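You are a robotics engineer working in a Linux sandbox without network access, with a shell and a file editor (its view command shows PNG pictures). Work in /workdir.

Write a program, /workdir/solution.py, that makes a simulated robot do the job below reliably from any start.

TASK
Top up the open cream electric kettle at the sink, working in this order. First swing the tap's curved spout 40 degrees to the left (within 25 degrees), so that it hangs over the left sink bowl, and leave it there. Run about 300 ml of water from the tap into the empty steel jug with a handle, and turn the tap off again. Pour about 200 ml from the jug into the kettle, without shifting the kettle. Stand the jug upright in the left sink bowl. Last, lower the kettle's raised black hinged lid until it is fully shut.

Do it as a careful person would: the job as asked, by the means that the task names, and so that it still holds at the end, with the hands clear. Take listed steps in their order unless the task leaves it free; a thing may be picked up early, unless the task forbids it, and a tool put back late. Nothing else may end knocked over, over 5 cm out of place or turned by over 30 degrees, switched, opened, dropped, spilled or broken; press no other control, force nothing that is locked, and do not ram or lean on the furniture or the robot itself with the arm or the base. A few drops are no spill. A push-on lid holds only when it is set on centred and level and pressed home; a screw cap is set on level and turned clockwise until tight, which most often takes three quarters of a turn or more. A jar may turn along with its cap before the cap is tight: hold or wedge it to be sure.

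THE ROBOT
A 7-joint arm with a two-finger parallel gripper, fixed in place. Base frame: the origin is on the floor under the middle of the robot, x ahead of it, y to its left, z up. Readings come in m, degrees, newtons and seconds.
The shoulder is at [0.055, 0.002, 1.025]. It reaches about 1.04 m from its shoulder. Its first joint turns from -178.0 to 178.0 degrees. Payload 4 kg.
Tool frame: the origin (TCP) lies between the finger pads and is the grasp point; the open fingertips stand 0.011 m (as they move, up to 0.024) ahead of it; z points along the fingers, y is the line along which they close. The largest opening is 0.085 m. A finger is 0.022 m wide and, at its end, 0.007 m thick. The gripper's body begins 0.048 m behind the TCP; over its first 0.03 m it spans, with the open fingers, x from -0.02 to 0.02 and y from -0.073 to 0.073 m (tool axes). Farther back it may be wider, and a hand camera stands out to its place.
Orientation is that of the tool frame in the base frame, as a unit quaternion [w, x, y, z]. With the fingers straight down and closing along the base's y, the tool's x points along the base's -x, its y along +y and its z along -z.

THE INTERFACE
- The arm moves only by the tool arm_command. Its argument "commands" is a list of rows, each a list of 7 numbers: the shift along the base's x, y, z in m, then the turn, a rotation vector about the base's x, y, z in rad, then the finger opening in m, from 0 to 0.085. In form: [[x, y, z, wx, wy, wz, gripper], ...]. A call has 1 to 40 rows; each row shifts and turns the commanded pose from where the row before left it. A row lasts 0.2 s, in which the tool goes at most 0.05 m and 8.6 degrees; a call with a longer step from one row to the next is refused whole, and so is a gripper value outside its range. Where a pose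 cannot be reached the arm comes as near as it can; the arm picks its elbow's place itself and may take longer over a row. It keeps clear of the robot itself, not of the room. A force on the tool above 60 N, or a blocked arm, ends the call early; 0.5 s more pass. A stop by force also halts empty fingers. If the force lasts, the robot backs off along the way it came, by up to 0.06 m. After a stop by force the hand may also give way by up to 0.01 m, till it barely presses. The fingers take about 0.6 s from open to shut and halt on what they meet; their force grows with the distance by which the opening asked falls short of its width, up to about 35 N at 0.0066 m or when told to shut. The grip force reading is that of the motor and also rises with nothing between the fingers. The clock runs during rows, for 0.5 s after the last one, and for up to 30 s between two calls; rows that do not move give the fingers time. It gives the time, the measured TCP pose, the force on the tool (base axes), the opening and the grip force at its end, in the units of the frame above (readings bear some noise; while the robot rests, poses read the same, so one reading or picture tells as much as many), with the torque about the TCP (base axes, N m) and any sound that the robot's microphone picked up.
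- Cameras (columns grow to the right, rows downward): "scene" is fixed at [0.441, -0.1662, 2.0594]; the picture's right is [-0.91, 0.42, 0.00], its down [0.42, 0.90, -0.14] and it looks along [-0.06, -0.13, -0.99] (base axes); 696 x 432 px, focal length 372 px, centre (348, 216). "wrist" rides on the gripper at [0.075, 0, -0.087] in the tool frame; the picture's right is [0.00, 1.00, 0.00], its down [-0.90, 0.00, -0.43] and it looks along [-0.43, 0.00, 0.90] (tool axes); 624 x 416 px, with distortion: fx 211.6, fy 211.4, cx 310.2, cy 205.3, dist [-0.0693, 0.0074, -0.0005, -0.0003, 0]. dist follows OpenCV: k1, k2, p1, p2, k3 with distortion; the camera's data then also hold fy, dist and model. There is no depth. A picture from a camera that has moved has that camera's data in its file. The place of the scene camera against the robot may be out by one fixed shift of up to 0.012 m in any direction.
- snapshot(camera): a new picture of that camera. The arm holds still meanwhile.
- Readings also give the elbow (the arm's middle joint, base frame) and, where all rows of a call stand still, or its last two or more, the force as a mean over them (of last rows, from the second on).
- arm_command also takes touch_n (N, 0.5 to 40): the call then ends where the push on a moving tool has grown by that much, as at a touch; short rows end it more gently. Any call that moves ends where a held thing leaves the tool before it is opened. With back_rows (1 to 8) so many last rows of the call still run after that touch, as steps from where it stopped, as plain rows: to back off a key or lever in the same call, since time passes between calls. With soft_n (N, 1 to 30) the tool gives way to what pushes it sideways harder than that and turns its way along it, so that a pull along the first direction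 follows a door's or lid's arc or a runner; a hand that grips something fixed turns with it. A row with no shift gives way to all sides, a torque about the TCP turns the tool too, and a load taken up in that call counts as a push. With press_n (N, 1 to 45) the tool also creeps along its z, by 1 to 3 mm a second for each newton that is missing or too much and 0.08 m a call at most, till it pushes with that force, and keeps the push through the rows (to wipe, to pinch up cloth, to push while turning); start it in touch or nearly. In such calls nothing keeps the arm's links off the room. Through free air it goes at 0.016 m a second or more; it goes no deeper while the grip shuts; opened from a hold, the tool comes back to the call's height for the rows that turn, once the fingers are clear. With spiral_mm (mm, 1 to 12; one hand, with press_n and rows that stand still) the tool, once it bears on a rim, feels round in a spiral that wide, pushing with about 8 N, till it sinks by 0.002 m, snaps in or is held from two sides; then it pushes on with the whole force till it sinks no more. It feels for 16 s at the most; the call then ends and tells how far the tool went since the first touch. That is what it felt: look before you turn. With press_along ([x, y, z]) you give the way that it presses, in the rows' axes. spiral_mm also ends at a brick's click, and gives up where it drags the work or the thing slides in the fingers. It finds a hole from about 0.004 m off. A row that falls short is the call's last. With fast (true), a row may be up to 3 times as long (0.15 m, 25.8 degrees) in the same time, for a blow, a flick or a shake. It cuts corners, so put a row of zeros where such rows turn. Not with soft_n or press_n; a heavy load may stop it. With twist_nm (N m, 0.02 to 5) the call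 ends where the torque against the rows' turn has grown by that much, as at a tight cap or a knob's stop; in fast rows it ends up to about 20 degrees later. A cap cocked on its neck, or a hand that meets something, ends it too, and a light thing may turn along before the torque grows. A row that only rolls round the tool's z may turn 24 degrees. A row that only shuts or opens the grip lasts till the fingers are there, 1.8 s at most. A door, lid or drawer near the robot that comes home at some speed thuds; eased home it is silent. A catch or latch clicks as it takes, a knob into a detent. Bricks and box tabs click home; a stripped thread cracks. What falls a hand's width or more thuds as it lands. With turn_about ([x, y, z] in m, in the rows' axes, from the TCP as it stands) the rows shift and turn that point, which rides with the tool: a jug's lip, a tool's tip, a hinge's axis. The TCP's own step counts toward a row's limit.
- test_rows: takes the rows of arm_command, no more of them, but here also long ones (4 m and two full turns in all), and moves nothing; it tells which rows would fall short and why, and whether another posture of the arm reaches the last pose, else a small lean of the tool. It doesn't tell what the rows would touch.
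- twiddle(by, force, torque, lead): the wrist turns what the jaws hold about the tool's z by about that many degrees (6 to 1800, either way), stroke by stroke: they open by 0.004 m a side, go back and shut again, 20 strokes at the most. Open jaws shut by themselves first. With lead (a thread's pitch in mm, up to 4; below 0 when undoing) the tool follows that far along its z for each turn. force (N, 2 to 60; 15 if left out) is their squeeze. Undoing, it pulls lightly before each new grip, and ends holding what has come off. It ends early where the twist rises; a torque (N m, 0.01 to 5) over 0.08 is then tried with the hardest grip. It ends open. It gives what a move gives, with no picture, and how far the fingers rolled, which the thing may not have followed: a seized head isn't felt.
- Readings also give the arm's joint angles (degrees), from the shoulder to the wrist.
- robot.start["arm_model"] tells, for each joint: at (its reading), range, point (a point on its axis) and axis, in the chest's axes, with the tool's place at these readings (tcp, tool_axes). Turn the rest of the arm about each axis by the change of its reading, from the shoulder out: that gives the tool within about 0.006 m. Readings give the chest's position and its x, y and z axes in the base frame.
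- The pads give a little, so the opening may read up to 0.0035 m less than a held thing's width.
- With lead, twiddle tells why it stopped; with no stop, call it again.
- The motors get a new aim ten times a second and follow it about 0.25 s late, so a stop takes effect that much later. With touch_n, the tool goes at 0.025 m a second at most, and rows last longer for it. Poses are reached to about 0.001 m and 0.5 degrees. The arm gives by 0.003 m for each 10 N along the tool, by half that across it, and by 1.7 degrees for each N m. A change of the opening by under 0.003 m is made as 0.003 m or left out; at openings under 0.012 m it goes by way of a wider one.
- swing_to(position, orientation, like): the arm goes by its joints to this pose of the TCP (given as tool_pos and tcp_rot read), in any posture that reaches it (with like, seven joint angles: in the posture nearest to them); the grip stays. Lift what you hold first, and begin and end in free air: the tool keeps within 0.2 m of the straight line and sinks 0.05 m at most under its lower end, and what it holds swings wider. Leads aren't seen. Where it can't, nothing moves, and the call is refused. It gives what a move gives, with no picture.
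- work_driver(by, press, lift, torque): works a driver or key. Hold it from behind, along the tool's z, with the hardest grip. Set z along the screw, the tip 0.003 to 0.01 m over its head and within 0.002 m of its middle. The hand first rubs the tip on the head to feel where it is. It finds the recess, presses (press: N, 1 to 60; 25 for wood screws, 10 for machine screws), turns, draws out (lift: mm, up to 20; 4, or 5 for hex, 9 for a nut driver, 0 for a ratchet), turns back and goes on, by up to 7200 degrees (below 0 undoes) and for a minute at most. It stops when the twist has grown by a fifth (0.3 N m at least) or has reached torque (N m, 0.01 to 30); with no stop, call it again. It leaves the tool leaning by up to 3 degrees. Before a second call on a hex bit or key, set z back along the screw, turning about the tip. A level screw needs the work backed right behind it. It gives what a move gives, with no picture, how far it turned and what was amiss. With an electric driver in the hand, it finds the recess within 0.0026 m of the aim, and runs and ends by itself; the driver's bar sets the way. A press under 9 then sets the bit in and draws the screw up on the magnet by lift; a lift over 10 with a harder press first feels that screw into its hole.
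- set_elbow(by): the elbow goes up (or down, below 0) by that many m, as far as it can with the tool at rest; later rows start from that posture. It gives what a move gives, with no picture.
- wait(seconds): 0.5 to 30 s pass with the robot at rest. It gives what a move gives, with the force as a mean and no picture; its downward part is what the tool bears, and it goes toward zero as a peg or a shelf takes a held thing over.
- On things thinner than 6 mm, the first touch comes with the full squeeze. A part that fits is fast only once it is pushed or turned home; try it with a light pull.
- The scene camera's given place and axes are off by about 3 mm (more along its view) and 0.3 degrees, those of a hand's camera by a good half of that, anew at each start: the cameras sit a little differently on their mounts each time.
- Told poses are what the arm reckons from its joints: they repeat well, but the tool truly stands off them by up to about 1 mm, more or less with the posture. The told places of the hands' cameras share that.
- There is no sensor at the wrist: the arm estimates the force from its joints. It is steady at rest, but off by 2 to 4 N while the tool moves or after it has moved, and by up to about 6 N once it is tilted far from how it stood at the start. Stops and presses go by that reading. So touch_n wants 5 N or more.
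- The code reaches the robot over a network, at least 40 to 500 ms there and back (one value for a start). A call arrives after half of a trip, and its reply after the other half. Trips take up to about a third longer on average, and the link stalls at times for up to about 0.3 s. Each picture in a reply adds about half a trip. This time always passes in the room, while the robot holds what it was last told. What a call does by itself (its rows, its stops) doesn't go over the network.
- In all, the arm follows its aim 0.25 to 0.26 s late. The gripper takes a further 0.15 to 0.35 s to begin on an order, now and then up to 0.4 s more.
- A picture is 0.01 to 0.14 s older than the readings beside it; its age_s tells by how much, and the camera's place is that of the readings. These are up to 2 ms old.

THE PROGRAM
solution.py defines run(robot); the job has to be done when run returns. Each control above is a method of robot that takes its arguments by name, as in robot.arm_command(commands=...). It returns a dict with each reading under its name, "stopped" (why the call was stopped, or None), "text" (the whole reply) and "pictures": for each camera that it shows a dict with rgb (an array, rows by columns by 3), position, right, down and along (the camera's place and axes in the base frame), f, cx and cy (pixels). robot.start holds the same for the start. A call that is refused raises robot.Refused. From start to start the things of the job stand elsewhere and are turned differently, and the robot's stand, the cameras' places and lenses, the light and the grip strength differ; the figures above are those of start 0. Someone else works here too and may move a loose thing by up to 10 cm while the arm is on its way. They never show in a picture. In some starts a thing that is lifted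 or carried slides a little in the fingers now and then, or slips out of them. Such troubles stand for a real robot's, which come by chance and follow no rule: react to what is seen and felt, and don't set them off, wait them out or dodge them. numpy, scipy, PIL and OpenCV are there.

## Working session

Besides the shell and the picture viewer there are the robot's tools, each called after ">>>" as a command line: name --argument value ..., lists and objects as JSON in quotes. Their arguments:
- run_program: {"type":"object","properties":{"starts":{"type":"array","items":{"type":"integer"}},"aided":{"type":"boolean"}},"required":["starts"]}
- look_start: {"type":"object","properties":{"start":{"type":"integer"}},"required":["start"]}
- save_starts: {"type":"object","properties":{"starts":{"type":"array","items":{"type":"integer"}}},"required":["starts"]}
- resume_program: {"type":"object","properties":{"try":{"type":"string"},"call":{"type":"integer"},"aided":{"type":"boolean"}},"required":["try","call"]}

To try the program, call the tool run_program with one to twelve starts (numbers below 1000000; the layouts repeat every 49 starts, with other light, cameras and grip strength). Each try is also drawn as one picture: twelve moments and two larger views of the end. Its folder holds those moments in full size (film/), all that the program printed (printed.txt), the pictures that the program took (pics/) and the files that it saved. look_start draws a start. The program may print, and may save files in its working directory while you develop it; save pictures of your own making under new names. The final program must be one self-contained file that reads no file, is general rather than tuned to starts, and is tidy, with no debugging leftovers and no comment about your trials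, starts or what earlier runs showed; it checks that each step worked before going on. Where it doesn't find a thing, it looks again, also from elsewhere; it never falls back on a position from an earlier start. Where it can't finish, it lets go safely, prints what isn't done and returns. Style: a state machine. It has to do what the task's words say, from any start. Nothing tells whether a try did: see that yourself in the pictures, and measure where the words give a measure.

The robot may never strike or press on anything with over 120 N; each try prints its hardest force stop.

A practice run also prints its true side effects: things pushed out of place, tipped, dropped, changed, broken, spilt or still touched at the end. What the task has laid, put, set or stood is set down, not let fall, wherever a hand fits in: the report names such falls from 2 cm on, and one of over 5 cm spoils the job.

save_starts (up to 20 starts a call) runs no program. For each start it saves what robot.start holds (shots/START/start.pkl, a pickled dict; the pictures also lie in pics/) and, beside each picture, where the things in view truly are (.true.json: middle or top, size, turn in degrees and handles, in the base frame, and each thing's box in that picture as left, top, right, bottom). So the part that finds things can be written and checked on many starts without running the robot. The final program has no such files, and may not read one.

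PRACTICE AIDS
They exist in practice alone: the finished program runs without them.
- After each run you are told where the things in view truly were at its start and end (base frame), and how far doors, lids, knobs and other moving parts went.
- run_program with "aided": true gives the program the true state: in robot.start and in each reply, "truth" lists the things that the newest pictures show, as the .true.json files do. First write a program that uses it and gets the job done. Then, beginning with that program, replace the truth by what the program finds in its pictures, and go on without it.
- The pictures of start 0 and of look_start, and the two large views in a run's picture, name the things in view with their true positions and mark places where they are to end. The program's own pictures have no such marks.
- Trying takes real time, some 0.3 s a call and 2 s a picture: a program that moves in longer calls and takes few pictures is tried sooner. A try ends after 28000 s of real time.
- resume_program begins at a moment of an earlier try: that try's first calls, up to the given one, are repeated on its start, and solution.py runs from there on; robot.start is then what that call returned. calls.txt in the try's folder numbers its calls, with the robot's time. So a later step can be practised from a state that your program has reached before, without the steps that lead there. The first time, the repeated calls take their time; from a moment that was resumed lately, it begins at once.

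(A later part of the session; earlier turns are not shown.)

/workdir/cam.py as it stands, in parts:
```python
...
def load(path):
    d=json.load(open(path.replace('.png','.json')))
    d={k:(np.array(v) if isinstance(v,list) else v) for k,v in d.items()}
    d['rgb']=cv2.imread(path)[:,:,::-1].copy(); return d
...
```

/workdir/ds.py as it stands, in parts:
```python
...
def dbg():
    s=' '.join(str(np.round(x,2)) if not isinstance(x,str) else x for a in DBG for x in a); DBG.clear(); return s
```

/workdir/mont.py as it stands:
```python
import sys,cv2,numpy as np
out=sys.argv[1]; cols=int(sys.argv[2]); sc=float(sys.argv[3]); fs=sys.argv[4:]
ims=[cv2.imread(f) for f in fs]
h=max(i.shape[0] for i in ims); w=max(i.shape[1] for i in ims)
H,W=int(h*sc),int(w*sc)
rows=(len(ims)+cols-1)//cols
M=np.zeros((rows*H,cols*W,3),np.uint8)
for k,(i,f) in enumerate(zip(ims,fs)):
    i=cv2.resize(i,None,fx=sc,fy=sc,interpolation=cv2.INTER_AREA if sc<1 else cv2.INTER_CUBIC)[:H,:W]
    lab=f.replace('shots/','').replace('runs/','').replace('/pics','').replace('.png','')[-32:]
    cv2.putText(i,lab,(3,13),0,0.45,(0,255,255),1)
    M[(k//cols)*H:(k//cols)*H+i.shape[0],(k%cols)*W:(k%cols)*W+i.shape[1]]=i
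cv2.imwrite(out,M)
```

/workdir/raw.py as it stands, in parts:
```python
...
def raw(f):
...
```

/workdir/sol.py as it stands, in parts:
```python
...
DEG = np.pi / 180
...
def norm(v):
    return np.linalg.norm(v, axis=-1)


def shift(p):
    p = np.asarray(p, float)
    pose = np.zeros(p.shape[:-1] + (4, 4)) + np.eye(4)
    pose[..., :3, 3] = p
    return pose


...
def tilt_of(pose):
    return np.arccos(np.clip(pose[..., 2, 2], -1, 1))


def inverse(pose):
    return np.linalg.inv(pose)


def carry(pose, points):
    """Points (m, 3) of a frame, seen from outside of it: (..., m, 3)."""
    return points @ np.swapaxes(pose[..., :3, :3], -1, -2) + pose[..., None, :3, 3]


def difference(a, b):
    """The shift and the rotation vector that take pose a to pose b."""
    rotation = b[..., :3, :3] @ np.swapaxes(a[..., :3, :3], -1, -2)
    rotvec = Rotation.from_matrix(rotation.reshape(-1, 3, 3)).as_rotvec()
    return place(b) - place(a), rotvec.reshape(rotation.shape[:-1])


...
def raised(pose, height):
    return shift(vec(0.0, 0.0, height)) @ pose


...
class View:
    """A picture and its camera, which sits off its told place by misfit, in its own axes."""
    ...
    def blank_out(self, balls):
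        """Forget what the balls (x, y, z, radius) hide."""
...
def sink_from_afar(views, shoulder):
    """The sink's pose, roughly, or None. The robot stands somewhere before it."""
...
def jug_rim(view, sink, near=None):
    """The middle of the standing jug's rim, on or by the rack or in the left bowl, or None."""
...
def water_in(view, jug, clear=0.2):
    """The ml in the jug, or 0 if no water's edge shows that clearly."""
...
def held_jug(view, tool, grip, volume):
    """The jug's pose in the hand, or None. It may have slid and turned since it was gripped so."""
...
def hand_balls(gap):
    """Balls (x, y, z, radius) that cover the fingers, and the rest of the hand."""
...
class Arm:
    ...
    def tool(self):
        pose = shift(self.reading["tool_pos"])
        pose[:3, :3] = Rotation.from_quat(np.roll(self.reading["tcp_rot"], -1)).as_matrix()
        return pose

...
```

```bash
cd /workdir; cat src/e_job.py
```

```text
# ---------------------------------------------------------------- the job

JUG_HAUNTS = np.array([[-0.25, 0.58, RACK_Z], [-0.25, 0.2, BOWL_Z], [-0.3, 0.76, RACK_Z],
                       [-0.32, 0.42, RACK_Z], [-0.33, 0.28, BOWL_Z], [-0.2, 0.12, BOWL_Z]])


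class State(enum.Enum):
    SURVEY = "find the sink"
    SWING_SPOUT = "swing the spout"
    FIND_JUG = "find the jug"
    FETCH_JUG = "pick up the jug"
    PLACE_JUG = "stand the jug in the left bowl"
    RUN_WATER = "run the water"
    SHUT_TAP = "turn the tap off"
    GAUGE_JUG = "gauge the water in the jug"
    TAKE_JUG = "take the full jug"
    CARRY_JUG = "carry the jug to the kettle"
    POUR = "pour into the kettle"
    SHUT_LID = "shut the lid"
    CHECK_LID = "look at the lid"
    RECOVER = "get clear"
    DONE = "end"


class Job:
    """Each state is a method that does its step, checks it and returns the next state.

    A step that fails raises a Setback. The job then gets the hand clear, looks afresh and
    goes on from what is still to be done.
    """

    SETBACKS_PER_STATE, MOST_STEPS = 6, 100

    def __init__(self, robot):
        self.robot = robot
        self.troubles = (Setback, robot.Refused, ValueError)
        self.setbacks = collections.Counter()
        self.room = Room()
        self.arm = Arm(robot, self.room)
        self.misfit = None  # of the hand's camera
        self.way_back, self.free_gap = [], WIDE  # how the hand gets out of where it works
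        self.lever_pitch = None  # while the fingers are on the lever
        self.pinched = None  # the grip on the jug as it was taken
        self.loose_pinches = 0
        self.pour_numbers, self.way = None, None
        self.flow, self.tap_seconds = TAP_FLOW, 0.0
        self.in_jug, self.poured = 0.0, 0.0
        self.gauged, self.pouring = True, False  # whether these are seen, or reckoned for a pour
        self.overtilt = 3.6 * DEG  # a brisk pour ends before all that could run out has done so
        self.lid_stroked, self.lid_shut = False, False

    def run(self):
        state, steps = State.SURVEY, 0
        while state is not State.DONE and steps < self.MOST_STEPS:
            steps += 1
            self.arm.variety = 0.4 * self.setbacks[state]
            try:
                state = getattr(self, state.name.lower())()
            except self.troubles as trouble:
                print(f"Trying to {state.value}: {trouble}.")
                self.setbacks[state] += 1
                state = State.RECOVER if self.setbacks[state] <= self.SETBACKS_PER_STATE else State.DONE
        self.withdraw()
        self.report()

    # What is done so far.

    @property
    def swung(self):
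        return abs(self.room.swing - SPOUT_SWING) < 8 * DEG

    @property
    def filled(self):
        return self.in_jug + self.poured > FILL_ML - 25

    @property
    def poured_enough(self):
        return self.poured > POUR_ML - 15

    @property
    def jug_spot(self):
        return place(inverse(self.room.sink) @ self.room.jug)

    @property
    def jug_in_bowl(self):
        return (self.room.jug is not None and self.jug_spot[2] < DECK_Z
                and bowl_depth(self.jug_spot, LEFT_BOWL) > JUG_R)

    @property
    def jug_under_tap(self):
        return self.jug_in_bowl and norm((self.jug_spot - stream_foot(self.room.swing))[:2]) < 0.02

    def book(self, volume):
        """Note the ml seen in the jug. What is missing after a pour is in the kettle."""
        if self.pouring:
            self.poured += self.in_jug - volume
        self.in_jug, self.tap_seconds, self.gauged, self.pouring = volume, 0.0, True, False

    def next_step(self):
        """What comes next, with the hand empty and the jug seen standing."""
        if not self.jug_in_bowl:
            return State.FETCH_JUG
        if not self.gauged:
            return State.GAUGE_JUG
        if self.poured_enough:
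            return State.SHUT_LID
        if self.filled:
            return State.TAKE_JUG
        return State.RUN_WATER if self.jug_under_tap else State.FETCH_JUG

    # Looking.

    def view(self, camera="wrist"):
        picture = self.robot.snapshot(camera=camera)["pictures"][camera]
        known = camera == "wrist" and self.misfit is not None
        return View(picture, self.misfit if known else np.zeros(3)).blank_out(self.arm.balls())

    def look_at(self, target, distance, slant=0.0, high=8 * DEG, aside=0.0):
        arm = self.arm
        arm.transfer(*plan_view(arm, target, outward(arm, target) + aside, distance, slant, high), WIDE)
        return self.view()

    def jug_shift(self, view, limit=0.012):
        """How far off its known place the jug stands, which may be a little."""
        room = self.room
        rim = jug_rim(view, room.sink, place(room.jug))
        if rim is None:
            raise Setback("the jug is not where it was")
        step = rim - place(room.jug)
        room.jug = shift(step) @ room.jug
        if norm(step) > limit:
            raise Setback("the jug has moved")
        return step

    def find_kettle(self):
        room = self.room
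        middle = place(room.sink @ shift([*RIGHT_BOWL, KETTLE_Z]))
        last = middle if room.kettle is None else place(room.kettle)
        for spot, aside in ((last, 0.0), (middle, 35 * DEG), (last, -35 * DEG)):
            kettle = open_kettle(self.look_at(spot, 0.3, 5 * DEG, aside=aside), room.sink)
            if kettle is not None and norm(place(kettle) - spot) > 0.06:
                room.kettle = kettle
                kettle = open_kettle(self.look_at(place(kettle), 0.3, 5 * DEG), room.sink)
            if kettle is not None:
                room.kettle = kettle
                return
        raise Setback("the open kettle is not to be seen")

    def check_kettle(self, view):
        """Object if the kettle shows clearly, but not where it was."""
        if self.arm.grip is not None:
            view.blank_out(jug_balls(self.arm.tool @ self.arm.grip))
        kettle = open_kettle(view, self.room.sink, clear=0.92)
        if kettle is not None and norm(place(kettle) - place(self.room.kettle)) > 0.015:
            self.room.kettle = shift(place(kettle) - place(self.room.kettle)) @ self.room.kettle
            raise Setback("the kettle has moved")

    def check_grip(self):
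        """Follow the jug if it has slid in the fingers. Gives the view, and the jug's pose in it."""
        arm = self.arm
        if not arm.pinching:
            raise Setback("the jug has left the fingers")
        view = self.view()
        grip = held_jug(view, arm.tool, arm.grip, self.in_jug)
        if grip is None:
            raise Setback("the jug does not show in the fingers")
        step, rotvec = difference(arm.grip, grip)
        if norm(step) > 0.008 or norm(rotvec) > 5 * DEG:
            arm.grip = grip
        return view, arm.tool @ grip

    def slid(self, distance, angle):
        """Has the jug's wall slid or turned by more than this since it was pinched?"""
        step, rotvec = difference(inverse(self.pinched), inverse(self.arm.grip))
        return step[2] > distance or norm(rotvec) > angle

    def check_firm_grip(self):
        view, _ = self.check_grip()
        if self.slid(PINCH_DEPTH, 15 * DEG):
            raise Setback("the jug has slid too far in the fingers")
        return view

    # Parts of steps.

    def back_out(self):
        route, self.way_back = self.way_back, []
        self.arm.move(*route, speed=0.1, spin_rate=20 * DEG)

    def reach_in(self, posture, entry, gap):
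        self.arm.transfer(posture, entry, gap)
        self.way_back, self.free_gap = [entry], gap

    def release(self):
        """Leave as the hand came in."""
        self.lever_pitch = None
        if self.way_back:
            self.arm.set_gap(self.free_gap)
            self.back_out()

    def pick_up(self, posture, hand):
        arm, room = self.arm, self.room
        self.reach_in(posture, raised(hand, OVER_RIM), ASTRIDE)
        hand = shift(self.jug_shift(self.view())) @ hand
        if arm.feel(raised(hand, OVER_RIM - 0.015), hand, force=8):
            raise Setback("the fingers met something on the way down")
        arm.set_gap(SHUT)
        if not arm.pinching:
            raise Setback("the jug's wall is not between the fingers")
        self.pinched = arm.grip = inverse(hand) @ room.jug
        self.way_back = []
        leeway = 1 + self.loose_pinches / 2
        for jug in [raised(room.jug, TRIAL_LIFT)] + [lifted(room, room.jug)] * (not self.jug_in_bowl):
            arm.move(jug @ inverse(self.pinched), speed=0.06)
            self.check_grip()
            if self.slid(0.008 * leeway, 7 * DEG * leeway):
                self.loose_pinches += 1
                arm.move(shift(place(raised(room.jug, 0.015)) - place(arm.jug)) @ arm.aim, speed=0.06)
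                self.lower_jug(0.07)
                self.let_go()
                raise Setback("the jug gives way in the fingers")

    def way_to_stand(self):
        """Up to the pour the jug is best stood under the spout; else anywhere in the left bowl."""
        if not self.poured_enough:
            with contextlib.suppress(NoWay):
                return plan_set_down(self.arm, [stream_foot(self.room.swing)[:2]])
        return plan_set_down(self.arm, JUG_SPOTS)

    def bring_jug_low(self):
        """Bring the jug to just over its spot, minding how it sits in the fingers by then."""
        arm = self.arm
        if place(arm.jug)[2] > STANDING_Z + 0.012:
            arm.move(*self.way_to_stand()[:-1], speed=0.12, spin_rate=25 * DEG)
            self.check_grip()
        if place(arm.jug)[2] > STANDING_Z + 0.012:
            arm.move(self.way_to_stand()[-1], speed=0.06)

    def lower_jug(self, depth):
        """Lower the jug until it stands, by so much at most."""
        if not self.arm.feel(raised(self.arm.aim, -depth), force=6, speed=0.015 + depth / 40):
            raise Setback("the jug met nothing to stand on")

    def let_go(self):
        """Open the fingers, and raise them off the jug as far as there is room."""
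        arm = self.arm
        self.room.jug, arm.grip = None, None
        arm.set_gap(ASTRIDE)
        heights = OVER_RIM * np.array([1.0, 0.7, 0.4, 0.0])
        trial = Rehearsal(arm, -100 * heights).follow([raised(arm.aim, heights)], ASTRIDE, margin=0.0)
        self.way_back = [raised(arm.aim, heights[trial.best("over the jug")[0]])]
        self.back_out()

    def lever_at(self, opening):
        return lever_grip(self.room, self.lever_pitch, opening)

    def lever_opening(self):
        """The lever's opening, going by the fingers that hold it."""
        return bearing(place(inverse(self.room.sink @ lever_frame(0.0)) @ self.arm.tool))

    def grasp_lever(self):
        arm, room = self.arm, self.room
        posture, self.lever_pitch = plan_lever(arm)
        self.reach_in(posture, backed(self.lever_at(room.lever), 0.09), 0.03)
        if arm.feel(self.lever_at(room.lever - 2 * DEG), force=10):
            raise Setback("the fingers met something beside the lever")
        arm.set_gap(SHUT)
        if not arm.pinching:
            raise Setback("the lever is not between the fingers")

    def tilt_jug(self, tilt):
        arm = self.arm
        tilts = np.linspace(tilt_of(arm.jug), tilt, 5)[1:]
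        self.way.grip = arm.grip
        arm.move(*map(self.way.hand, tilts), speed=0.06, spin_rate=10 * DEG)

    def held_readings(self):
        """The ml in the held jug, read at one tilt after another where its wall does not hide them."""
        for tilt in Pours.FIRST_TILT - np.array([0, 5, 9]) * DEG:
            self.tilt_jug(tilt)
            self.arm.pause(2.0)
            volume = water_in(*self.check_grip(), clear=0.12)
            if volume > 0:
                yield volume

    def standing_readings(self):
        """The ml in the standing jug, read from one side after another."""
        for aside in np.array([0, 35, -35]) * DEG:
            view = self.look_at(place(self.room.jug), 0.14, 38 * DEG, 28 * DEG, aside)
            self.jug_shift(view)
            yield water_in(view, self.room.jug)

    # The states.

    def survey(self):
        arm, room = self.arm, self.room
        scene = self.view("scene")
        views = [scene, self.view()] if self.setbacks else [scene]
        sink = sink_from_afar(views, arm.kinematics.shoulder)
        if sink is None:
            arm.move(raised(arm.aim, 0.05) @ turn(Z, 30 * DEG))
            raise Setback("the sink's bowls are not to be seen")
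        room.sink, rim = sink, jug_rim(scene, sink)
        room.jug = None if rim is None else shift(rim)
        views = []
        for y, azimuth in ((0.17, -40 * DEG), (-0.19, 50 * DEG)):
            target = place(sink @ shift([-0.24, y, 0.86]))
            aside = wrap(yaw_of(sink) + azimuth - outward(arm, target))
            views.append(self.look_at(target, 0.36, 5 * DEG, 0.0, aside))
        room.sink, self.misfit = sink_from_near(views, sink)
        room.kettle = open_kettle(views[-1], room.sink)
        if room.kettle is None:
            self.find_kettle()
        return State.SWING_SPOUT

    def swing_spout(self):
        arm, room = self.arm, self.room
        posture, grips = plan_swing(arm)
        self.reach_in(posture, backed(grips[0], 0.08), 0.06)
        if arm.feel(grips[0], force=10):
            raise Setback("the fingers met something beside the spout")
        arm.set_gap(0.015)
        if not 0.019 < arm.width < 0.028:
            raise Setback("the spout is not between the fingers")
        arm.run_rows(arm.rows_through(grips[1:], 0.06, 35 * DEG))
        self.way_back = [backed(arm.aim, 0.08)]
        if 0.019 < arm.width < 0.028:
            room.swing = wrap(SPOUT_AT_REST - bearing(place(inverse(room.sink) @ arm.tool)))
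        if not self.swung:
            raise Setback("the spout did not follow")
        self.release()
        return State.FIND_JUG

    def find_jug(self):
        """Look down on where the jug was last, and else on wherever it may stand."""
        room = self.room
        spots = carry(room.sink, JUG_HAUNTS + JUG_HEIGHT * Z)
        spots = list(spots[np.argsort(norm((spots - place(self.arm.tool))[:, :2]))])
        aside = [0.0, 35 * DEG, -35 * DEG][self.setbacks[State.FIND_JUG] % 3]
        for spot in ([] if room.jug is None else [place(room.jug)]) + spots:
            view = self.look_at(spot, 0.22, aside=aside)
            rim = jug_rim(view, room.sink)
            if rim is not None and norm(rim - spot) > 0.03:
                room.jug = shift(rim)
                view = self.look_at(rim, 0.22, aside=aside)
                rim = jug_rim(view, room.sink, rim)
            if rim is not None:
                room.jug = shift(rim) @ turn(Z, handle_yaw(view, rim))
                return self.next_step()
        room.jug = None
        raise Setback("the jug is not to be seen standing")

    def fetch_jug(self):
        spot = JUG_SPOTS[0] if self.poured_enough else stream_foot(self.room.swing)[:2]
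        self.pick_up(*plan_fetch(self.arm, spot))
        return State.PLACE_JUG

    def place_jug(self):
        arm, room = self.arm, self.room
        self.back_out()
        if DECK_Z < place(arm.jug)[2] < CARRY_Z - 0.005:
            arm.move(lifted(room, arm.jug) @ inverse(arm.grip), speed=0.08)
        try:
            self.bring_jug_low()
        except NoWay:
            if place(arm.jug)[2] > STANDING_Z + 0.06:
                raise
        for _ in range(3):
            self.lower_jug(0.07)
            if place(arm.jug)[2] < STANDING_Z + 0.008:
                break
        jug = arm.jug
        self.let_go()
        room.jug = planar(*place(jug)[:2], STANDING_Z, yaw_of(jug))
        self.jug_shift(self.view(), 0.02)
        return self.next_step()

    def run_water(self):
        """Open the lever, hold it for a dose and bring it back."""
        arm, room = self.arm, self.room
        self.grasp_lever()
        rim = jug_rim(self.view("scene"), room.sink, place(room.jug))
        if rim is not None and norm((rim - place(room.jug))[:2]) > 0.035:
            raise Setback("the jug is no longer under the spout")
        seconds = min(FILL_ML - self.poured - self.in_jug, 200) / self.flow
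        room.lever, self.gauged = LEVER_OPEN, False
        with contextlib.suppress(self.robot.Refused):
            arm.run_rows([self.lever_at(opening) for opening in LEVER_FORTH])
            if arm.pinching and self.lever_opening() > LEVER_OPEN / 2:
                opened = arm.reading["time"]
                hold = [LEVER_OPEN] * round((seconds - LEAST_DOSE) / 0.2)
                arm.run_rows([self.lever_at(opening) for opening in hold + LEVER_BACK])
                self.tap_seconds = arm.reading["time"] - opened - 0.5
        return State.SHUT_TAP

    def shut_tap(self):
        """Press the lever against its stop."""
        arm, room = self.arm, self.room
        if self.lever_pitch is None:
            self.grasp_lever()
        room.lever = float(np.clip(self.lever_opening(), DEG, LEVER_OPEN))
        if arm.pinching and room.lever > 3 * DEG:
            arm.move(self.lever_at(0.0), speed=0.05)
        at_stop = arm.pinching and arm.feel(self.lever_at(-10 * DEG), force=6, speed=0.01)
        self.way_back = [backed(arm.aim, 0.09)]
        if not (at_stop and arm.pinching and self.lever_opening() < 1.5 * DEG):
            raise Setback("the lever is not at its stop")
        room.lever = 0.0
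        self.release()
        return State.GAUGE_JUG

    def gauge_jug(self):
        volume = agreed(self.standing_readings(), self.in_jug + self.flow * self.tap_seconds)
        timed = self.tap_seconds > 2 and self.jug_under_tap
        flow = (volume - self.in_jug) / self.tap_seconds if timed else self.flow
        self.book(volume)
        if flow < TAP_FLOW / 2:
            raise Setback("too little water has come into the jug")
        self.flow = flow
        return self.next_step()

    def take_jug(self):
        if self.setbacks[State.TAKE_JUG] > 1 and not self.jug_under_tap:
            return State.FETCH_JUG
        self.find_kettle()
        posture, hand, self.pour_numbers = plan_take(self.arm)
        self.pick_up(posture, hand)
        return State.CARRY_JUG

    def carry_jug(self):
        arm = self.arm
        jugs = way_up(self.room, yaw_of(arm.jug))
        arm.move(*(jug @ inverse(arm.grip) for jug in jugs), speed=0.1, spin_rate=20 * DEG)
        self.check_firm_grip()
        self.way = plan_pour(arm, self.pour_numbers)
        halfway, hover = self.way.way_there(arm.jug)
        for route in ([plan_lookout(arm, self.way)], [halfway, hover]):
            self.way_back = [halfway]
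            arm.move(*route, speed=0.1, spin_rate=20 * DEG)
            self.check_kettle(self.check_firm_grip())
        self.way_back = [hover, halfway]
        return State.POUR

    def pour(self):
        """Tip the jug and bring it back in one brisk call, so that nothing creeps down its wall."""
        arm = self.arm
        self.tilt_jug(Pours.FIRST_TILT)
        self.way_back = [arm.aim] + self.way_back[-2:]
        self.check_firm_grip()
        self.way.grip = arm.grip
        rest = self.in_jug + self.poured - POUR_ML
        last = min(brim_tilt(rest) + self.overtilt, Pours.LAST_TILT)
        self.in_jug, self.poured, self.gauged, self.pouring = rest, POUR_ML, False, True
        arm.run_rows([self.way.hand(tilt) for tilt in pour_stroke(last)])
        self.book(agreed(self.held_readings(), rest))
        self.overtilt = last - brim_tilt(self.in_jug)
        if self.poured_enough:
            return State.PLACE_JUG
        self.setbacks[State.POUR] += 1
        return State.POUR if self.setbacks[State.POUR] <= self.SETBACKS_PER_STATE else State.DONE

    def shut_lid(self):
        """Stroke the lid down with the fingertips and press it home."""
        arm, room = self.arm, self.room
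        try:
            self.find_kettle()
        except Setback:
            if not self.lid_stroked:
                raise
        posture, route = plan_lid(arm)
        self.reach_in(posture, route[0], SHUT)
        self.check_kettle(self.view())
        self.lid_stroked, arm.sounds = True, ""
        touched = (arm.feel(*route[1:], force=12)
                   or arm.feel(raised(arm.aim, -0.035), force=7, speed=0.012))
        self.way_back = route[np.argmin(norm(place(np.array(route)) - place(arm.aim)))::-1]
        pressed_home = touched and 0.02 < place(arm.tool)[2] - KETTLE_Z < 0.042
        self.lid_shut = pressed_home or "click" in arm.sounds
        if not self.lid_shut:
            raise Setback("the lid was neither felt nor heard to shut")
        self.back_out()
        return State.CHECK_LID

    def check_lid(self):
        room = self.room
        if lid_is_up(self.look_at(place(room.kettle), 0.3, 5 * DEG), room.kettle):
            self.lid_shut = False
            raise Setback("the lid is still up")
        return State.DONE

    def recover(self):
        arm, room = self.arm, self.room
        if arm.holding_jug:
            return State.PLACE_JUG
        if arm.grip is not None:
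            self.gauged = self.gauged and (self.in_jug == 0 or self.poured_enough)
            self.let_go()
        self.release()
        if room.lever > 0:
            return State.SHUT_TAP
        if self.lid_shut:
            return State.CHECK_LID
        if self.misfit is None:
            return State.SURVEY
        return State.FIND_JUG if self.swung else State.SWING_SPOUT

    # The end.

    def attempt(self, step, *arguments):
        with contextlib.suppress(*self.troubles):
            step(*arguments)

    def withdraw(self):
        """Leave the jug standing, the tap off and the hand clear, as far as that can be done."""
        if self.arm.holding_jug:
            self.attempt(self.place_jug)
        if self.arm.holding_jug:
            self.attempt(self.lower_jug, 0.4)
        if self.arm.grip is not None:
            self.attempt(self.let_go)
        self.attempt(self.release)
        if self.room.lever > 0:
            self.attempt(self.shut_tap)
            self.attempt(self.release)

    def report(self):
        steps = {"swing the spout over the left bowl": self.swung,
                 "run the right amount into the jug": abs(self.in_jug + self.poured - FILL_ML) < 45,
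                 "turn the tap off": self.room.lever == 0,
                 "pour the right amount into the kettle": abs(self.poured - POUR_ML) < 30,
                 "stand the jug in the left bowl": self.poured_enough and self.jug_in_bowl,
                 "shut the lid": self.lid_shut}
        left = [step for step, done in steps.items() if not done]
        print(f"Ran about {self.in_jug + self.poured:.0f} ml and poured about {self.poured:.0f} ml.")
        print("Not done: " + "; ".join(left) + "." if left else "The job is done.")


def run(robot):
    Job(robot).run()
```

```bash
cd /workdir; ls runs/034_start374 runs/034_start374/pics; cat runs/034_start374/*.txt | grep -v "^[0-9]* [0-9.]* s " | head -40; cat raw.py t30.py
```

```text
runs/034_start374:
calls.txt
film
film.png
pics
printed.txt
solution.py

runs/034_start374/pics:
000_scene.json
000_scene.png
000_wrist.json
000_wrist.png
001_scene.json
001_scene.png
005_wrist.json
005_wrist.png
009_wrist.json
009_wrist.png
025_wrist.json
025_wrist.png
029_wrist.json
029_wrist.png
034_wrist.json
034_wrist.png
037_wrist.json
037_wrist.png
040_wrist.json
040_wrist.png
046_wrist.json
046_wrist.png
059_scene.json
059_scene.png
072_wrist.json
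072_wrist.png
082_scene.json
082_scene.png
094_wrist.json
094_wrist.png
098_wrist.json
098_wrist.png
104_wrist.json
104_wrist.png
108_wrist.json
108_wrist.png
111_wrist.json
111_wrist.png
113_wrist.json
113_wrist.png
116_wrist.json
116_wrist.png
118_wrist.json
118_wrist.png
123_wrist.json
123_wrist.png
126_wrist.json
126_wrist.png
128_wrist.json
128_wrist.png
133_wrist.json
133_wrist.png
136_wrist.json
136_wrist.png
140_wrist.json
140_wrist.png
146_wrist.json
146_wrist.png
150_wrist.json
150_wrist.png
153_wrist.json
153_wrist.png
161_wrist.json
161_wrist.png
Ran about 295 ml and poured about 240 ml.
Not done: pour the right amount into the kettle.
from ds import *
import json,re
def raw(f):
    d=json.load(open(f[:-3]+'json')); d={k:(np.array(v) if isinstance(v,list) else v) for k,v in d.items()}
    d['rgb']=cv2.imread(f)[:,:,::-1].copy(); v=View(d); v.rgb=d['rgb']
    if 'wrist' in f:
        cam=np.eye(4); cam[:3,:3]=v.axes.T; cam[:3,3]=v.position
        c,s=np.cos(CAMERA_PITCH),np.sin(CAMERA_PITCH)
        ct=np.eye(4); ct[:3,:3]=np.array([[0,1,0],[-c,0,-s],[-s,0,c]]).T; ct[:3,3]=CAMERA_PLACE
        v.tool=cam@inverse(ct); h=np.vstack(hand_balls(WIDE)); v.blank_out(np.column_stack([carry(v.tool,h[:,:3]),h[:,3]]))
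    return v
from raw import *
import inspect
exec(inspect.getsource(sol.held_jug).replace('clear > 0.38','clear > -9'),sol.__dict__)
def rawh(f):
    v=raw(f); d=json.load(open(f[:-3]+'json')); d={k:(np.array(x) if isinstance(x,list) else x) for k,x in d.items()}; d['rgb']=v.rgb
    w=View(d); w.rgb=v.rgb; w.tool=v.tool; h=np.vstack(hand_balls(0.007)); return w.blank_out(np.column_stack([carry(w.tool,h[:,:3]),h[:,3]]))
ims=[];L=[]
for s,a,bs in ((361,'104',['108','111']),(362,'101',['106','108','111','113','117'])):
    P=f'runs/032_start{s}/pics/'; sink=sink_from_afar([raw(P+'001_scene.png')],np.array([0.055,0.002,1.025]))
    v=rawh(P+a+'_wrist.png'); rim=jug_rim(v,sink); w=rawh(P+bs[0]+'_wrist.png')
    grip=inverse(raised(w.tool,-0.03))@shift(rim); dbg()
    for b in bs:
        w=rawh(P+b+'_wrist.png'); g=sol.held_jug(w,w.tool,grip,300); print(s,b,dbg())
        ims.append(draw(w,carry(w.tool@g,ring(JUG_R)))[80:416,200:624]); L.append(f'{s} {b}')
sheet(ims,L,cols=3)
```

```bash
cd /workdir; grep -n "def water_in" -A70 src/b_see.py; grep -n "def agreed" -A22 src/*.py; grep -n "def pour_stroke" -B3 -A25 src/*.py;  grep -n "def brim_tilt" -B3 -A25 src/*.py
```

```text
250:def water_in(view, jug, clear=0.2):
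251-    """The ml in the jug, or 0 if no water's edge shows that clearly."""
252-    tilt = tilt_of(jug)
253-    levels = np.arange(jug_level(tilt, 0.0), JUG_DEPTH, 0.00025)
254-    scores = water_score(view, np.broadcast_to(jug, (len(levels), 4, 4)), levels, 0.0015)
255-    debug('water', scores.max())
256-    return jug_volume(tilt, levels[np.argmax(scores)]) if scores.max() > clear else 0.0
257-
258-
259-def held_jug(view, tool, grip, volume):
260-    """The jug's pose in the hand, or None. It may have slid and turned since it was gripped so."""
261-    def pose(numbers):
262-        return tool @ shift(numbers[..., :3]) @ spin(numbers[..., 3:5] @ grip[:3, :2].T) @ grip
263-
264-    def rim(numbers, width, lip=0.0):
265-        jugs = pose(numbers)
266-        return (support(JUG_RIM.ridge(view, jugs, width), doubt=0.6)
267-                + lip * support(JUG_RIM.lip(view, jugs, width), doubt=0.6))
268-
269-    def score(width, water):
270-        def rate(numbers):
271-            change = np.log1p((numbers[:, :5] / ([0.002] * 3 + [2 * DEG] * 2)) ** 2).sum(-1)
272-            off_the_fingers = (numbers[:, 1] / 0.002) ** 2
273-            return (rim(numbers, width) - 0.004 * change - 0.02 * off_the_fingers
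274-                    + water * water_score(view, pose(numbers), level + numbers[:, 5], width))
275-        return rate
276-    level = jug_level(tilt_of(tool @ grip), volume)
277-    x, z, pitch = combinations(np.arange(-0.024, 0.019, 0.003), np.arange(-0.009, 0.046, 0.003),
278-                               np.arange(-30, 31, 3) * DEG)
279-    guesses = np.column_stack([x, 0 * x, z, np.outer(pitch, grip[1, :2]), 0 * x])
280-    guesses = peaks(lambda numbers: rim(numbers, 0.003, 0.3), guesses, [0.006] * 3 + [8 * DEG] * 3, 4)
281-    guesses = [climb(score(0.003, 0.5), [guess], [0.002, 0.002, 0.002, 2 * DEG, 2 * DEG, 0.006], 6)[0]
282-               for guess in [np.zeros(6)] + guesses]
283-    numbers, _ = climb(score(0.002, 1.0), guesses, [0.001, 0.001, 0.001, DEG, DEG, 0.002])
284-    clear = rim(numbers[None], 0.002, 0.7)[0]
285-    debug('held', clear, numbers[:3] * 1e3, numbers[3:5] / DEG, _)
286-    return inverse(tool) @ pose(numbers) if clear > 0.38 else None
287-
288-
289-def kettle_score(view, kettles, width):
290-    """How well the kettle's rim and its raised lid show."""
291-    around = view.read(carry(kettles.mean(0), ring(0.15)), "black")
292-    usual = np.median(around[np.isfinite(around)]) if np.isfinite(around).any() else np.nan
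293-    lid = view.read(carry(kettles @ lid_frame(LID_OPEN), LID_POINTS), "black") - usual
294-    return (support(KETTLE_RIM.ridge(view, kettles, width)) + support(KETTLE_RIM.lip(view, kettles, width))
295-            + 0.6 * support(saturate(lid, 0.1)))
296-
297-
298-def open_kettle(view, sink, clear=0.78):
299-    """The pose of the open kettle in the right bowl, or None if it does not show that clearly."""
300-    def pose(numbers):
301-        x, y, z, yaw = np.transpose(numbers)
302-        return sink @ planar(x, y, KETTLE_Z + z, yaw)
303-
304-    def mouth(numbers):
305-        return (support(KETTLE_MOUTH.lip(view, pose(numbers), 0.004))
306-                + 0.3 * support(KETTLE_MOUTH.shore(view, pose(numbers), 0.012)))
307-
308-    def whole(width):
309-        return lambda numbers: kettle_score(view, pose(numbers), width) - (numbers[:, 2] / 0.02) ** 2
310-    spots = combinations(np.arange(-0.45, 0.0, 0.004), np.arange(-0.4, -0.05, 0.004), [0], [0]).T
311-    turns = combinations([-0.003, 0, 0.003], [-0.003, 0, 0.003], [0], np.arange(0, 360, 8) * DEG).T
312-    guesses = np.vstack([spot + turns for spot in peaks(mouth, spots, 0.008, 30)])
313-    guesses = peaks(whole(0.004), guesses, [0.008, 0.008, 1, 20 * DEG], 8)
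314-    numbers, best = climb(whole(0.003), guesses, [0.002, 0.002, 0.002, 4 * DEG])
315-    debug('kettle', best, numbers[2] * 1e3)
316-    return pose(numbers * [1, 1, 0, 1]) if best > clear else None
317-
318-
319-def lid_is_up(view, kettle):
320-    """Does the kettle's whole rim show where it did, as it does only with the lid raised?"""
src/b_see.py:326:def agreed(readings, expected):
src/b_see.py-327-    """A volume from the first reading that agrees with the expected one or with an earlier one."""
src/b_see.py-328-    earlier = [expected]
src/b_see.py-329-    for reading in readings:
src/b_see.py-330-        debug('reading', reading, 'expected', expected)
src/b_see.py-331-        for other in earlier:
src/b_see.py-332-            if abs(reading - other) < 30:
src/b_see.py-333-                return 0.8 * reading + 0.2 * other
src/b_see.py-334-        earlier.append(reading)
src/b_see.py-335-    raise Setback("the water's level does not show clearly")
src/b_see.py-336-
src/b_see.py-337-
src/b_see.py-338-def debug(*values):
src/b_see.py-339-    pass
src/b_see.py-340-
src/b_see.py-341-
src/d_ways.py-204-        return trial.follow(self.way_there(jug) + tilts, SHUT, self.grip, margin=0.006)
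src/d_ways.py-205-
src/d_ways.py-206-
src/d_ways.py:207:def pour_stroke(last):
src/d_ways.py-208-    """The jug's tilts, row by row, for a pour that goes as far as the last tilt."""
src/d_ways.py-209-    span = last - Pours.FIRST_TILT
src/d_ways.py-210-    forth = np.linspace(Pours.FIRST_TILT, last, int(span / (2 * DEG)) + 2)
src/d_ways.py-211-    back = np.linspace(last, Pours.FIRST_TILT, int(span / (5 * DEG)) + 2)
src/d_ways.py-212-    return [*forth[1:], *[last] * 4, *back[1:]]
src/d_ways.py-213-
src/d_ways.py-214-
src/d_ways.py-215-def way_up(room, yaw):
src/d_ways.py-216-    """The jug's poses from the left bowl's floor to over its rim."""
src/d_ways.py-217-    return [upright(room, GATE + [0.03, 0], 0.87, yaw), upright(room, GATE, CARRY_Z, yaw)]
src/d_ways.py-218-
src/d_ways.py-219-
src/d_ways.py-220-def plan_take(arm):
src/d_ways.py-221-    """The posture to begin in, a pinch with which the jug can be poured from and brought back,
src/d_ways.py-222-    and the numbers of that pour."""
src/d_ways.py-223-    room, jug = arm.room, arm.room.jug
src/d_ways.py-224-    azimuth, side, lean, cost = pinch_choices(arm, LEANS_FULL)
src/d_ways.py-225-    pinches = pinch(jug, azimuth, side, lean)
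src/d_ways.py-226-    grips = inverse(pinches) @ jug
src/d_ways.py-227-    jugs = [lifted(room, jug), upright(room, JUG_SPOTS[-2], STANDING_Z + 0.015, yaw_of(jug)),
src/d_ways.py-228-            *way_up(room, yaw_of(jug))]
src/d_ways.py-229-    lift = rehearse_pinch(arm, cost, pinches)
src/d_ways.py-230-    lift.follow([pose @ inverse(grips) for pose in jugs], SHUT, grips, margin=0.006).best("the jug")
src/d_ways.py-231-    like, best = None, None
src/d_ways.py-232-    for _ in range(4):
src/a_head.py-217-    return jug_volume(tilt, JUG_DEPTH - (JUG_FLOOR_R + JUG_FLARE * JUG_DEPTH) * np.tan(tilt))
src/a_head.py-218-
src/a_head.py-219-
src/a_head.py:220:def brim_tilt(volume):
src/a_head.py-221-    return optimize.brentq(lambda tilt: brim_volume(tilt) - np.clip(volume, 1, 800), 0.0, 90 * DEG - 1e-4)
src/a_head.py-222-
src/a_head.py-223-
```

```bash
cd /workdir; P=runs/034_start374/pics; python3 mont.py v/a.png 3 1 $P/113_wrist.png $P/116_wrist.png $P/118_wrist.png $P/123_wrist.png $P/126_wrist.png $P/128_wrist.png $P/133_wrist.png $P/136_wrist.png $P/140_wrist.png
```

```text
(no output)
```

View /workdir/v/a.png

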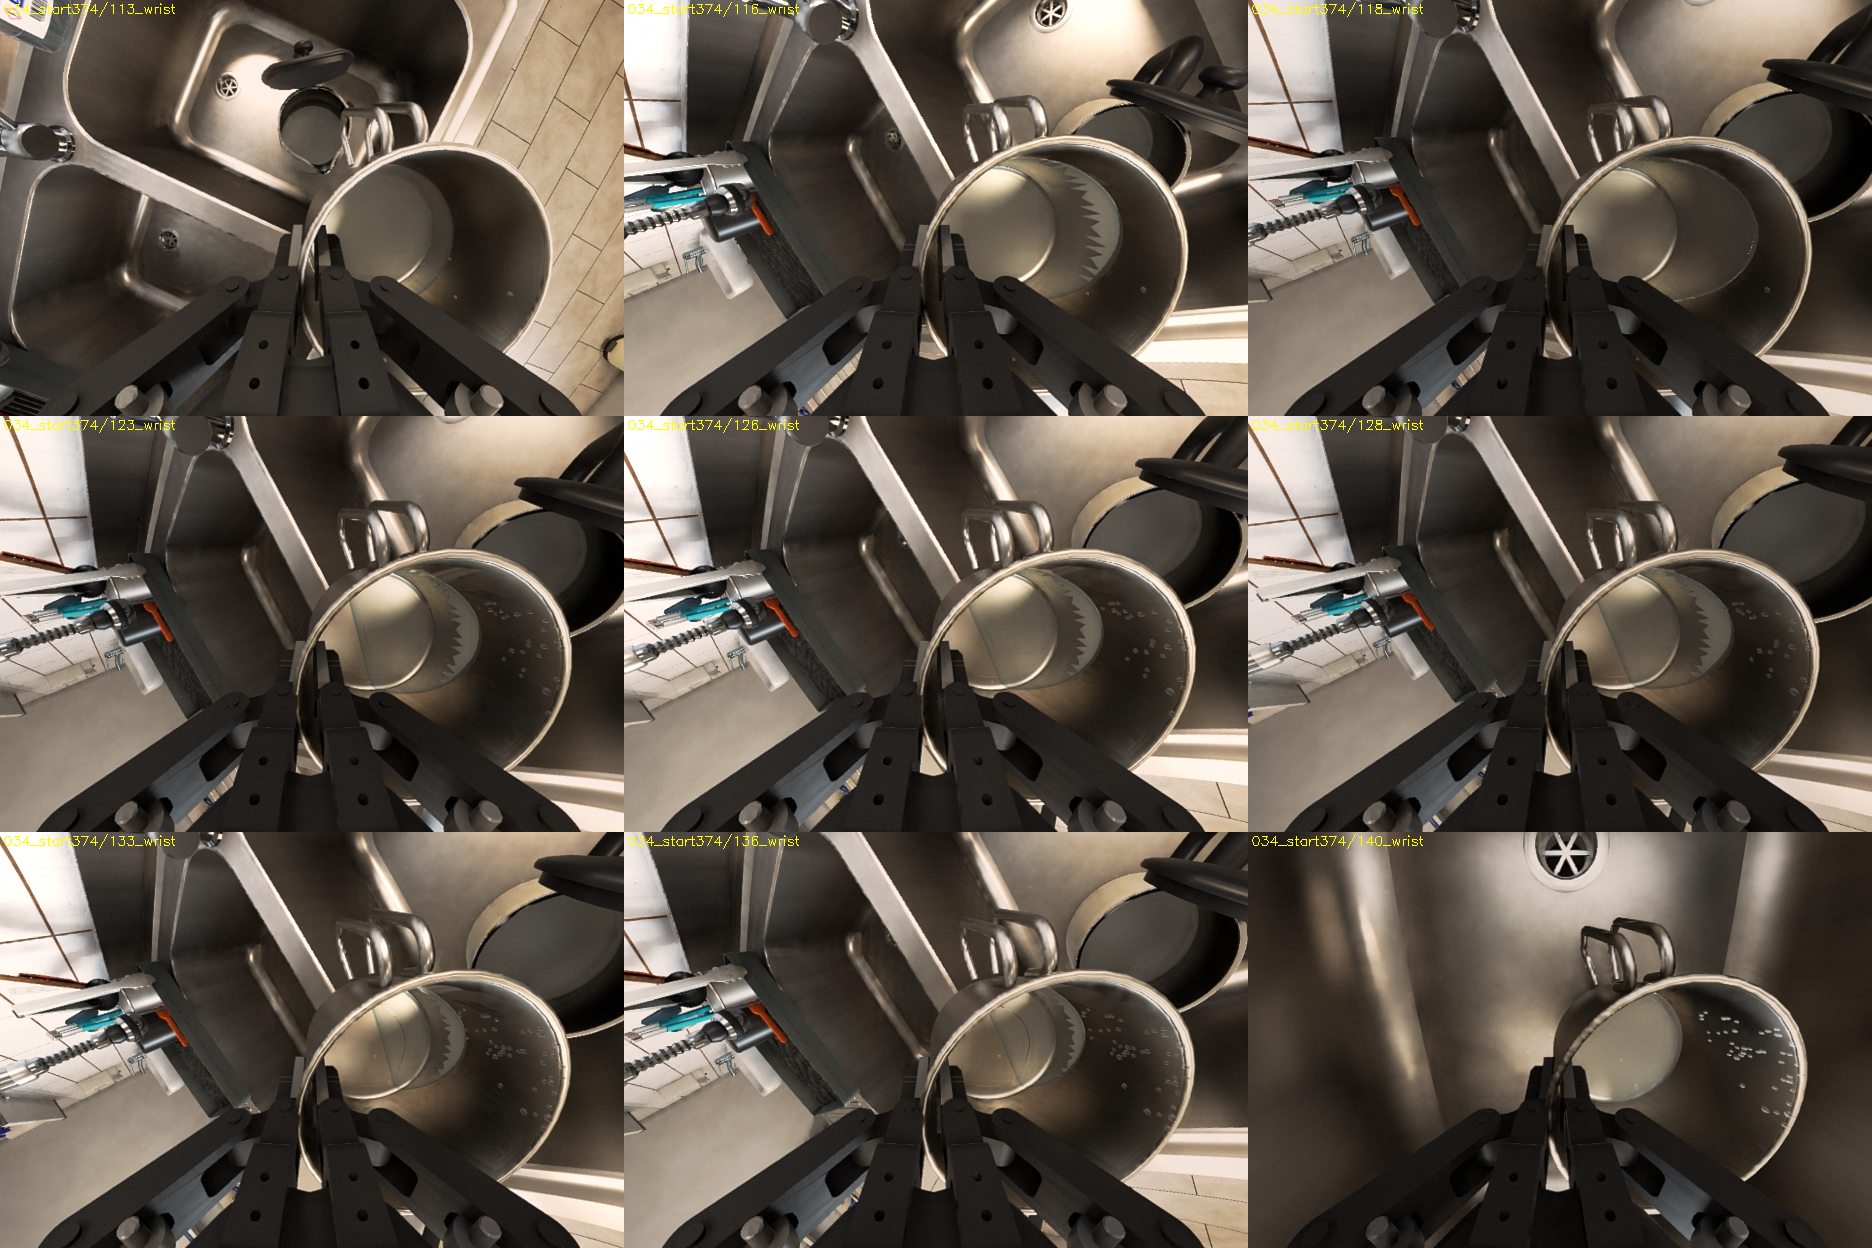

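```bash
cd /workdir; export OMP_NUM_THREADS=1 OPENBLAS_NUM_THREADS=1; cat ds.py; cat > t35.py <<'E'
from raw import *
def rawh(f):
    v=raw(f); d=json.load(open(f[:-3]+'json')); d={k:(np.array(x) if isinstance(x,list) else x) for k,x in d.items()}; d['rgb']=v.rgb
    w=View(d); w.rgb=v.rgb; w.tool=v.tool; h=np.vstack(hand_balls(0.007)); return w.blank_out(np.column_stack([carry(w.tool,h[:,:3]),h[:,3]]))
if __name__=='__main__':
    ims=[];L=[]
    P='runs/034_start374/pics/'; sink=sink_from_afar([raw(P+'001_scene.png')],np.array([0.055,0.002,1.025]))
    v=rawh(P+'104_wrist.png'); rim=jug_rim(v,sink); w=rawh(P+'108_wrist.png')
    grip=inverse(raised(w.tool,-0.03))@shift(rim); g0=grip; dbg()
    for b,vol in (('108',295),('111',295),('113',295),('116',295),('118',295),('123',95),('126',95),('128',115),('133',95),('136',95),('140',55)):
        w=rawh(P+b+'_wrist.png'); g=sol.held_jug(w,w.tool,grip,vol); d=dbg()
        st,rv=difference(grip,g)
        print(b,d,'tilt',round(tilt_of(w.tool@g)/DEG,1),'water',round(water_in(w,w.tool@g,0.12)),dbg(), 'from first',(difference(g0,g)[0]*1e3).round(1),(difference(g0,g)[1]/DEG).round(1))
        if norm(st)>0.008 or norm(rv)>5*DEG: grip=g; print('  followed')
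E
python3 t35.py
```

```text
import glob,pickle,sys,numpy as np,cv2
sys.path.insert(0,'/workdir')
import sol
from sol import *
from mock import T
np.set_printoptions(precision=4,suppress=True,linewidth=200)
def views(pat,tag=None,cam=None):
    for f in sorted(glob.glob('/workdir/runs/'+pat+'/view_*.pkl')):
        d=pickle.load(open(f,'rb')); d['name']=f.split('runs/')[1].replace('_start','_').replace('/view_',':')[:-4]
        if (tag is None or any(d['tag'].endswith(t) for t in tag.split('|'))) and (cam is None or d['cam']==cam):
            d['v']=View(d['pic']).blank_out(d['balls']); d['v'].rgb=d['pic']['rgb']; d['T']=T(list(d['known'].values())); yield d
def sheet(ims,labels=None,cols=4,scale=1,out='/workdir/v/m.png',gamma=1):
    o=[]
    for k,im in enumerate(ims):
        if im.ndim==2: im=np.dstack([im]*3)
        im=np.ascontiguousarray((255*(np.clip(im,0,255)/255.)**gamma).astype(np.uint8)[:,:,::-1])
        if scale!=1: im=cv2.resize(im,None,fx=scale,fy=scale,interpolation=cv2.INTER_AREA if scale<1 else cv2.INTER_CUBIC)
        if labels: cv2.putText(im,labels[k],(3,13),0,0.45,(0,255,255),1)
        o.append(im)
    h=max(i.shape[0] for i in o); w=max(i.shape[1] for i in o); M=np.zeros((h*((len(o)+cols-1)//cols),w*cols,3),np.uint8)
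    for k,i in enumerate(o): M[k//cols*h:k//cols*h+i.shape[0],k%cols*w:k%cols*w+i.shape[1]]=i
    cv2.imwrite(out,M)
def draw(v,pts,im=None,col=(0,255,0),s=1):
    im=np.ascontiguousarray(v.rgb.copy()) if im is None else im
    for p in v.project(pts.reshape(-1,3)): cv2.circle(im,(int(round(((p[0]+.5)*s-.5)*16)),int(round(((p[1]+.5)*s-.5)*16))),6,col,-1,cv2.LINE_AA,4)
    return im
def crop(v,p,half,size=260,im=None):
    im=v.rgb if im is None else im
    c=v.project(p); s=size/(2*half)
    M=np.array([[s,0,size/2-s*c[0]],[0,s,size/2-s*c[1]]]); return cv2.warpAffine(im,M,(size,size),flags=cv2.INTER_CUBIC)
def scene(k):
    st=pickle.load(open(f'/workdir/shots/{k}/start.pkl','rb'))
    class R: start=st
    arm=sol.Arm(R,sol.Room()); import mock,json
    v=View(st['pictures']['scene']).blank_out(arm.balls()); v.rgb=st['pictures']['scene']['rgb']; return v,arm,T(json.load(open(f'/workdir/shots/{k}/pics/000_scene.true.json'))['things'])
def err(a,b):
    e=inverse(b)@a; return np.append(place(e)*1e3,yaw_of(e)/DEG)
MIS=pickle.load(open('/workdir/v/misfit.pkl','rb'))
def cal(d):
    v=View(d['pic'],d.get('misfit',MIS.get(d['name'][:-3],np.zeros(3)))).blank_out(d['balls']); v.rgb=d['pic']['rgb']; return v
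DBG=[]
sol.debug=lambda *a: DBG.append(a)
def dbg():
    s=' '.join(str(np.round(x,2)) if not isinstance(x,str) else x for a in DBG for x in a); DBG.clear(); return s
108 held 0.81 [-0.94 -0.13  1.54] [-0.66 -0.59] 0.84 tilt 0.9 water 292 water 0.32 from first [-1.4  0.1  1.8] [0.4 0.8 0.1]
111 held 0.72 [-2.05 -0.4   1.63] [ 0.55 -0.26] 0.72 tilt 0.8 water 281 water 0.28 from first [-1.9 -0.2  2. ] [ 0.4 -0.5  0.1]
113 held 0.7 [-1.86 -0.35  0.23] [ 1.05 -1.18] 0.69 tilt 1.2 water 281 water 0.28 from first [-1.9  0.3  1.6] [ 1.3 -0.8  0.4]
116 held 0.79 [-0.32  0.07  5.  ] [-0.99  3.01] 0.82 tilt 28.8 water 311 water 0.35 from first [ 0.3 -1.5  2.2] [-3.   0.3 -0.9]
118 held 0.85 [-0.88  0.1   5.51] [-0.96  3.45] 0.79 tilt 36.4 water 302 water 0.25 from first [-0.  -1.7  2.4] [-3.4  0.2 -1. ]
123 held 0.81 [ 2.92 -0.51  2.73] [-5.8   1.27] 0.95 tilt 35.9 water 128 water 0.41 from first [ 1.1 -1.7 -0.1] [-2.3  5.4 -0.7]
  followed
126 held 0.75 [0.05 0.08 0.33] [-0.39  0.04] 0.93 tilt 35.0 water 129 water 0.43 from first [ 1.  -1.7  0. ] [-2.5  5.8 -0.8]
128 held 0.81 [-0.37  0.17  1.28] [-0.74  0.67] 0.98 tilt 39.0 water 132 water 0.42 from first [ 0.6 -1.9  0.4] [-3.1  6.  -0.9]
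133 held 0.67 [ 0.66 -1.92 -2.99] [-4.91 -3.33] 0.83 tilt 40.6 water 56 water 0.38 from first [-0.8 -2.6 -1.9] [-0.1 10.9 -0.3]
  followed
136 held 0.67 [-0.01 -0.16 -0.68] [ 0.24 -0.33] 0.87 tilt 35.2 water 55 water 0.42 from first [-0.8 -2.6 -2.3] [ 0.2 10.7 -0.2]
140 held 0.77 [-2.73  0.69  0.59] [ 3.63 -1.16] 0.82 tilt 3.5 water 54 water 0.31 from first [-2.3 -1.   0.8] [1.7 7.6 0.1]
```

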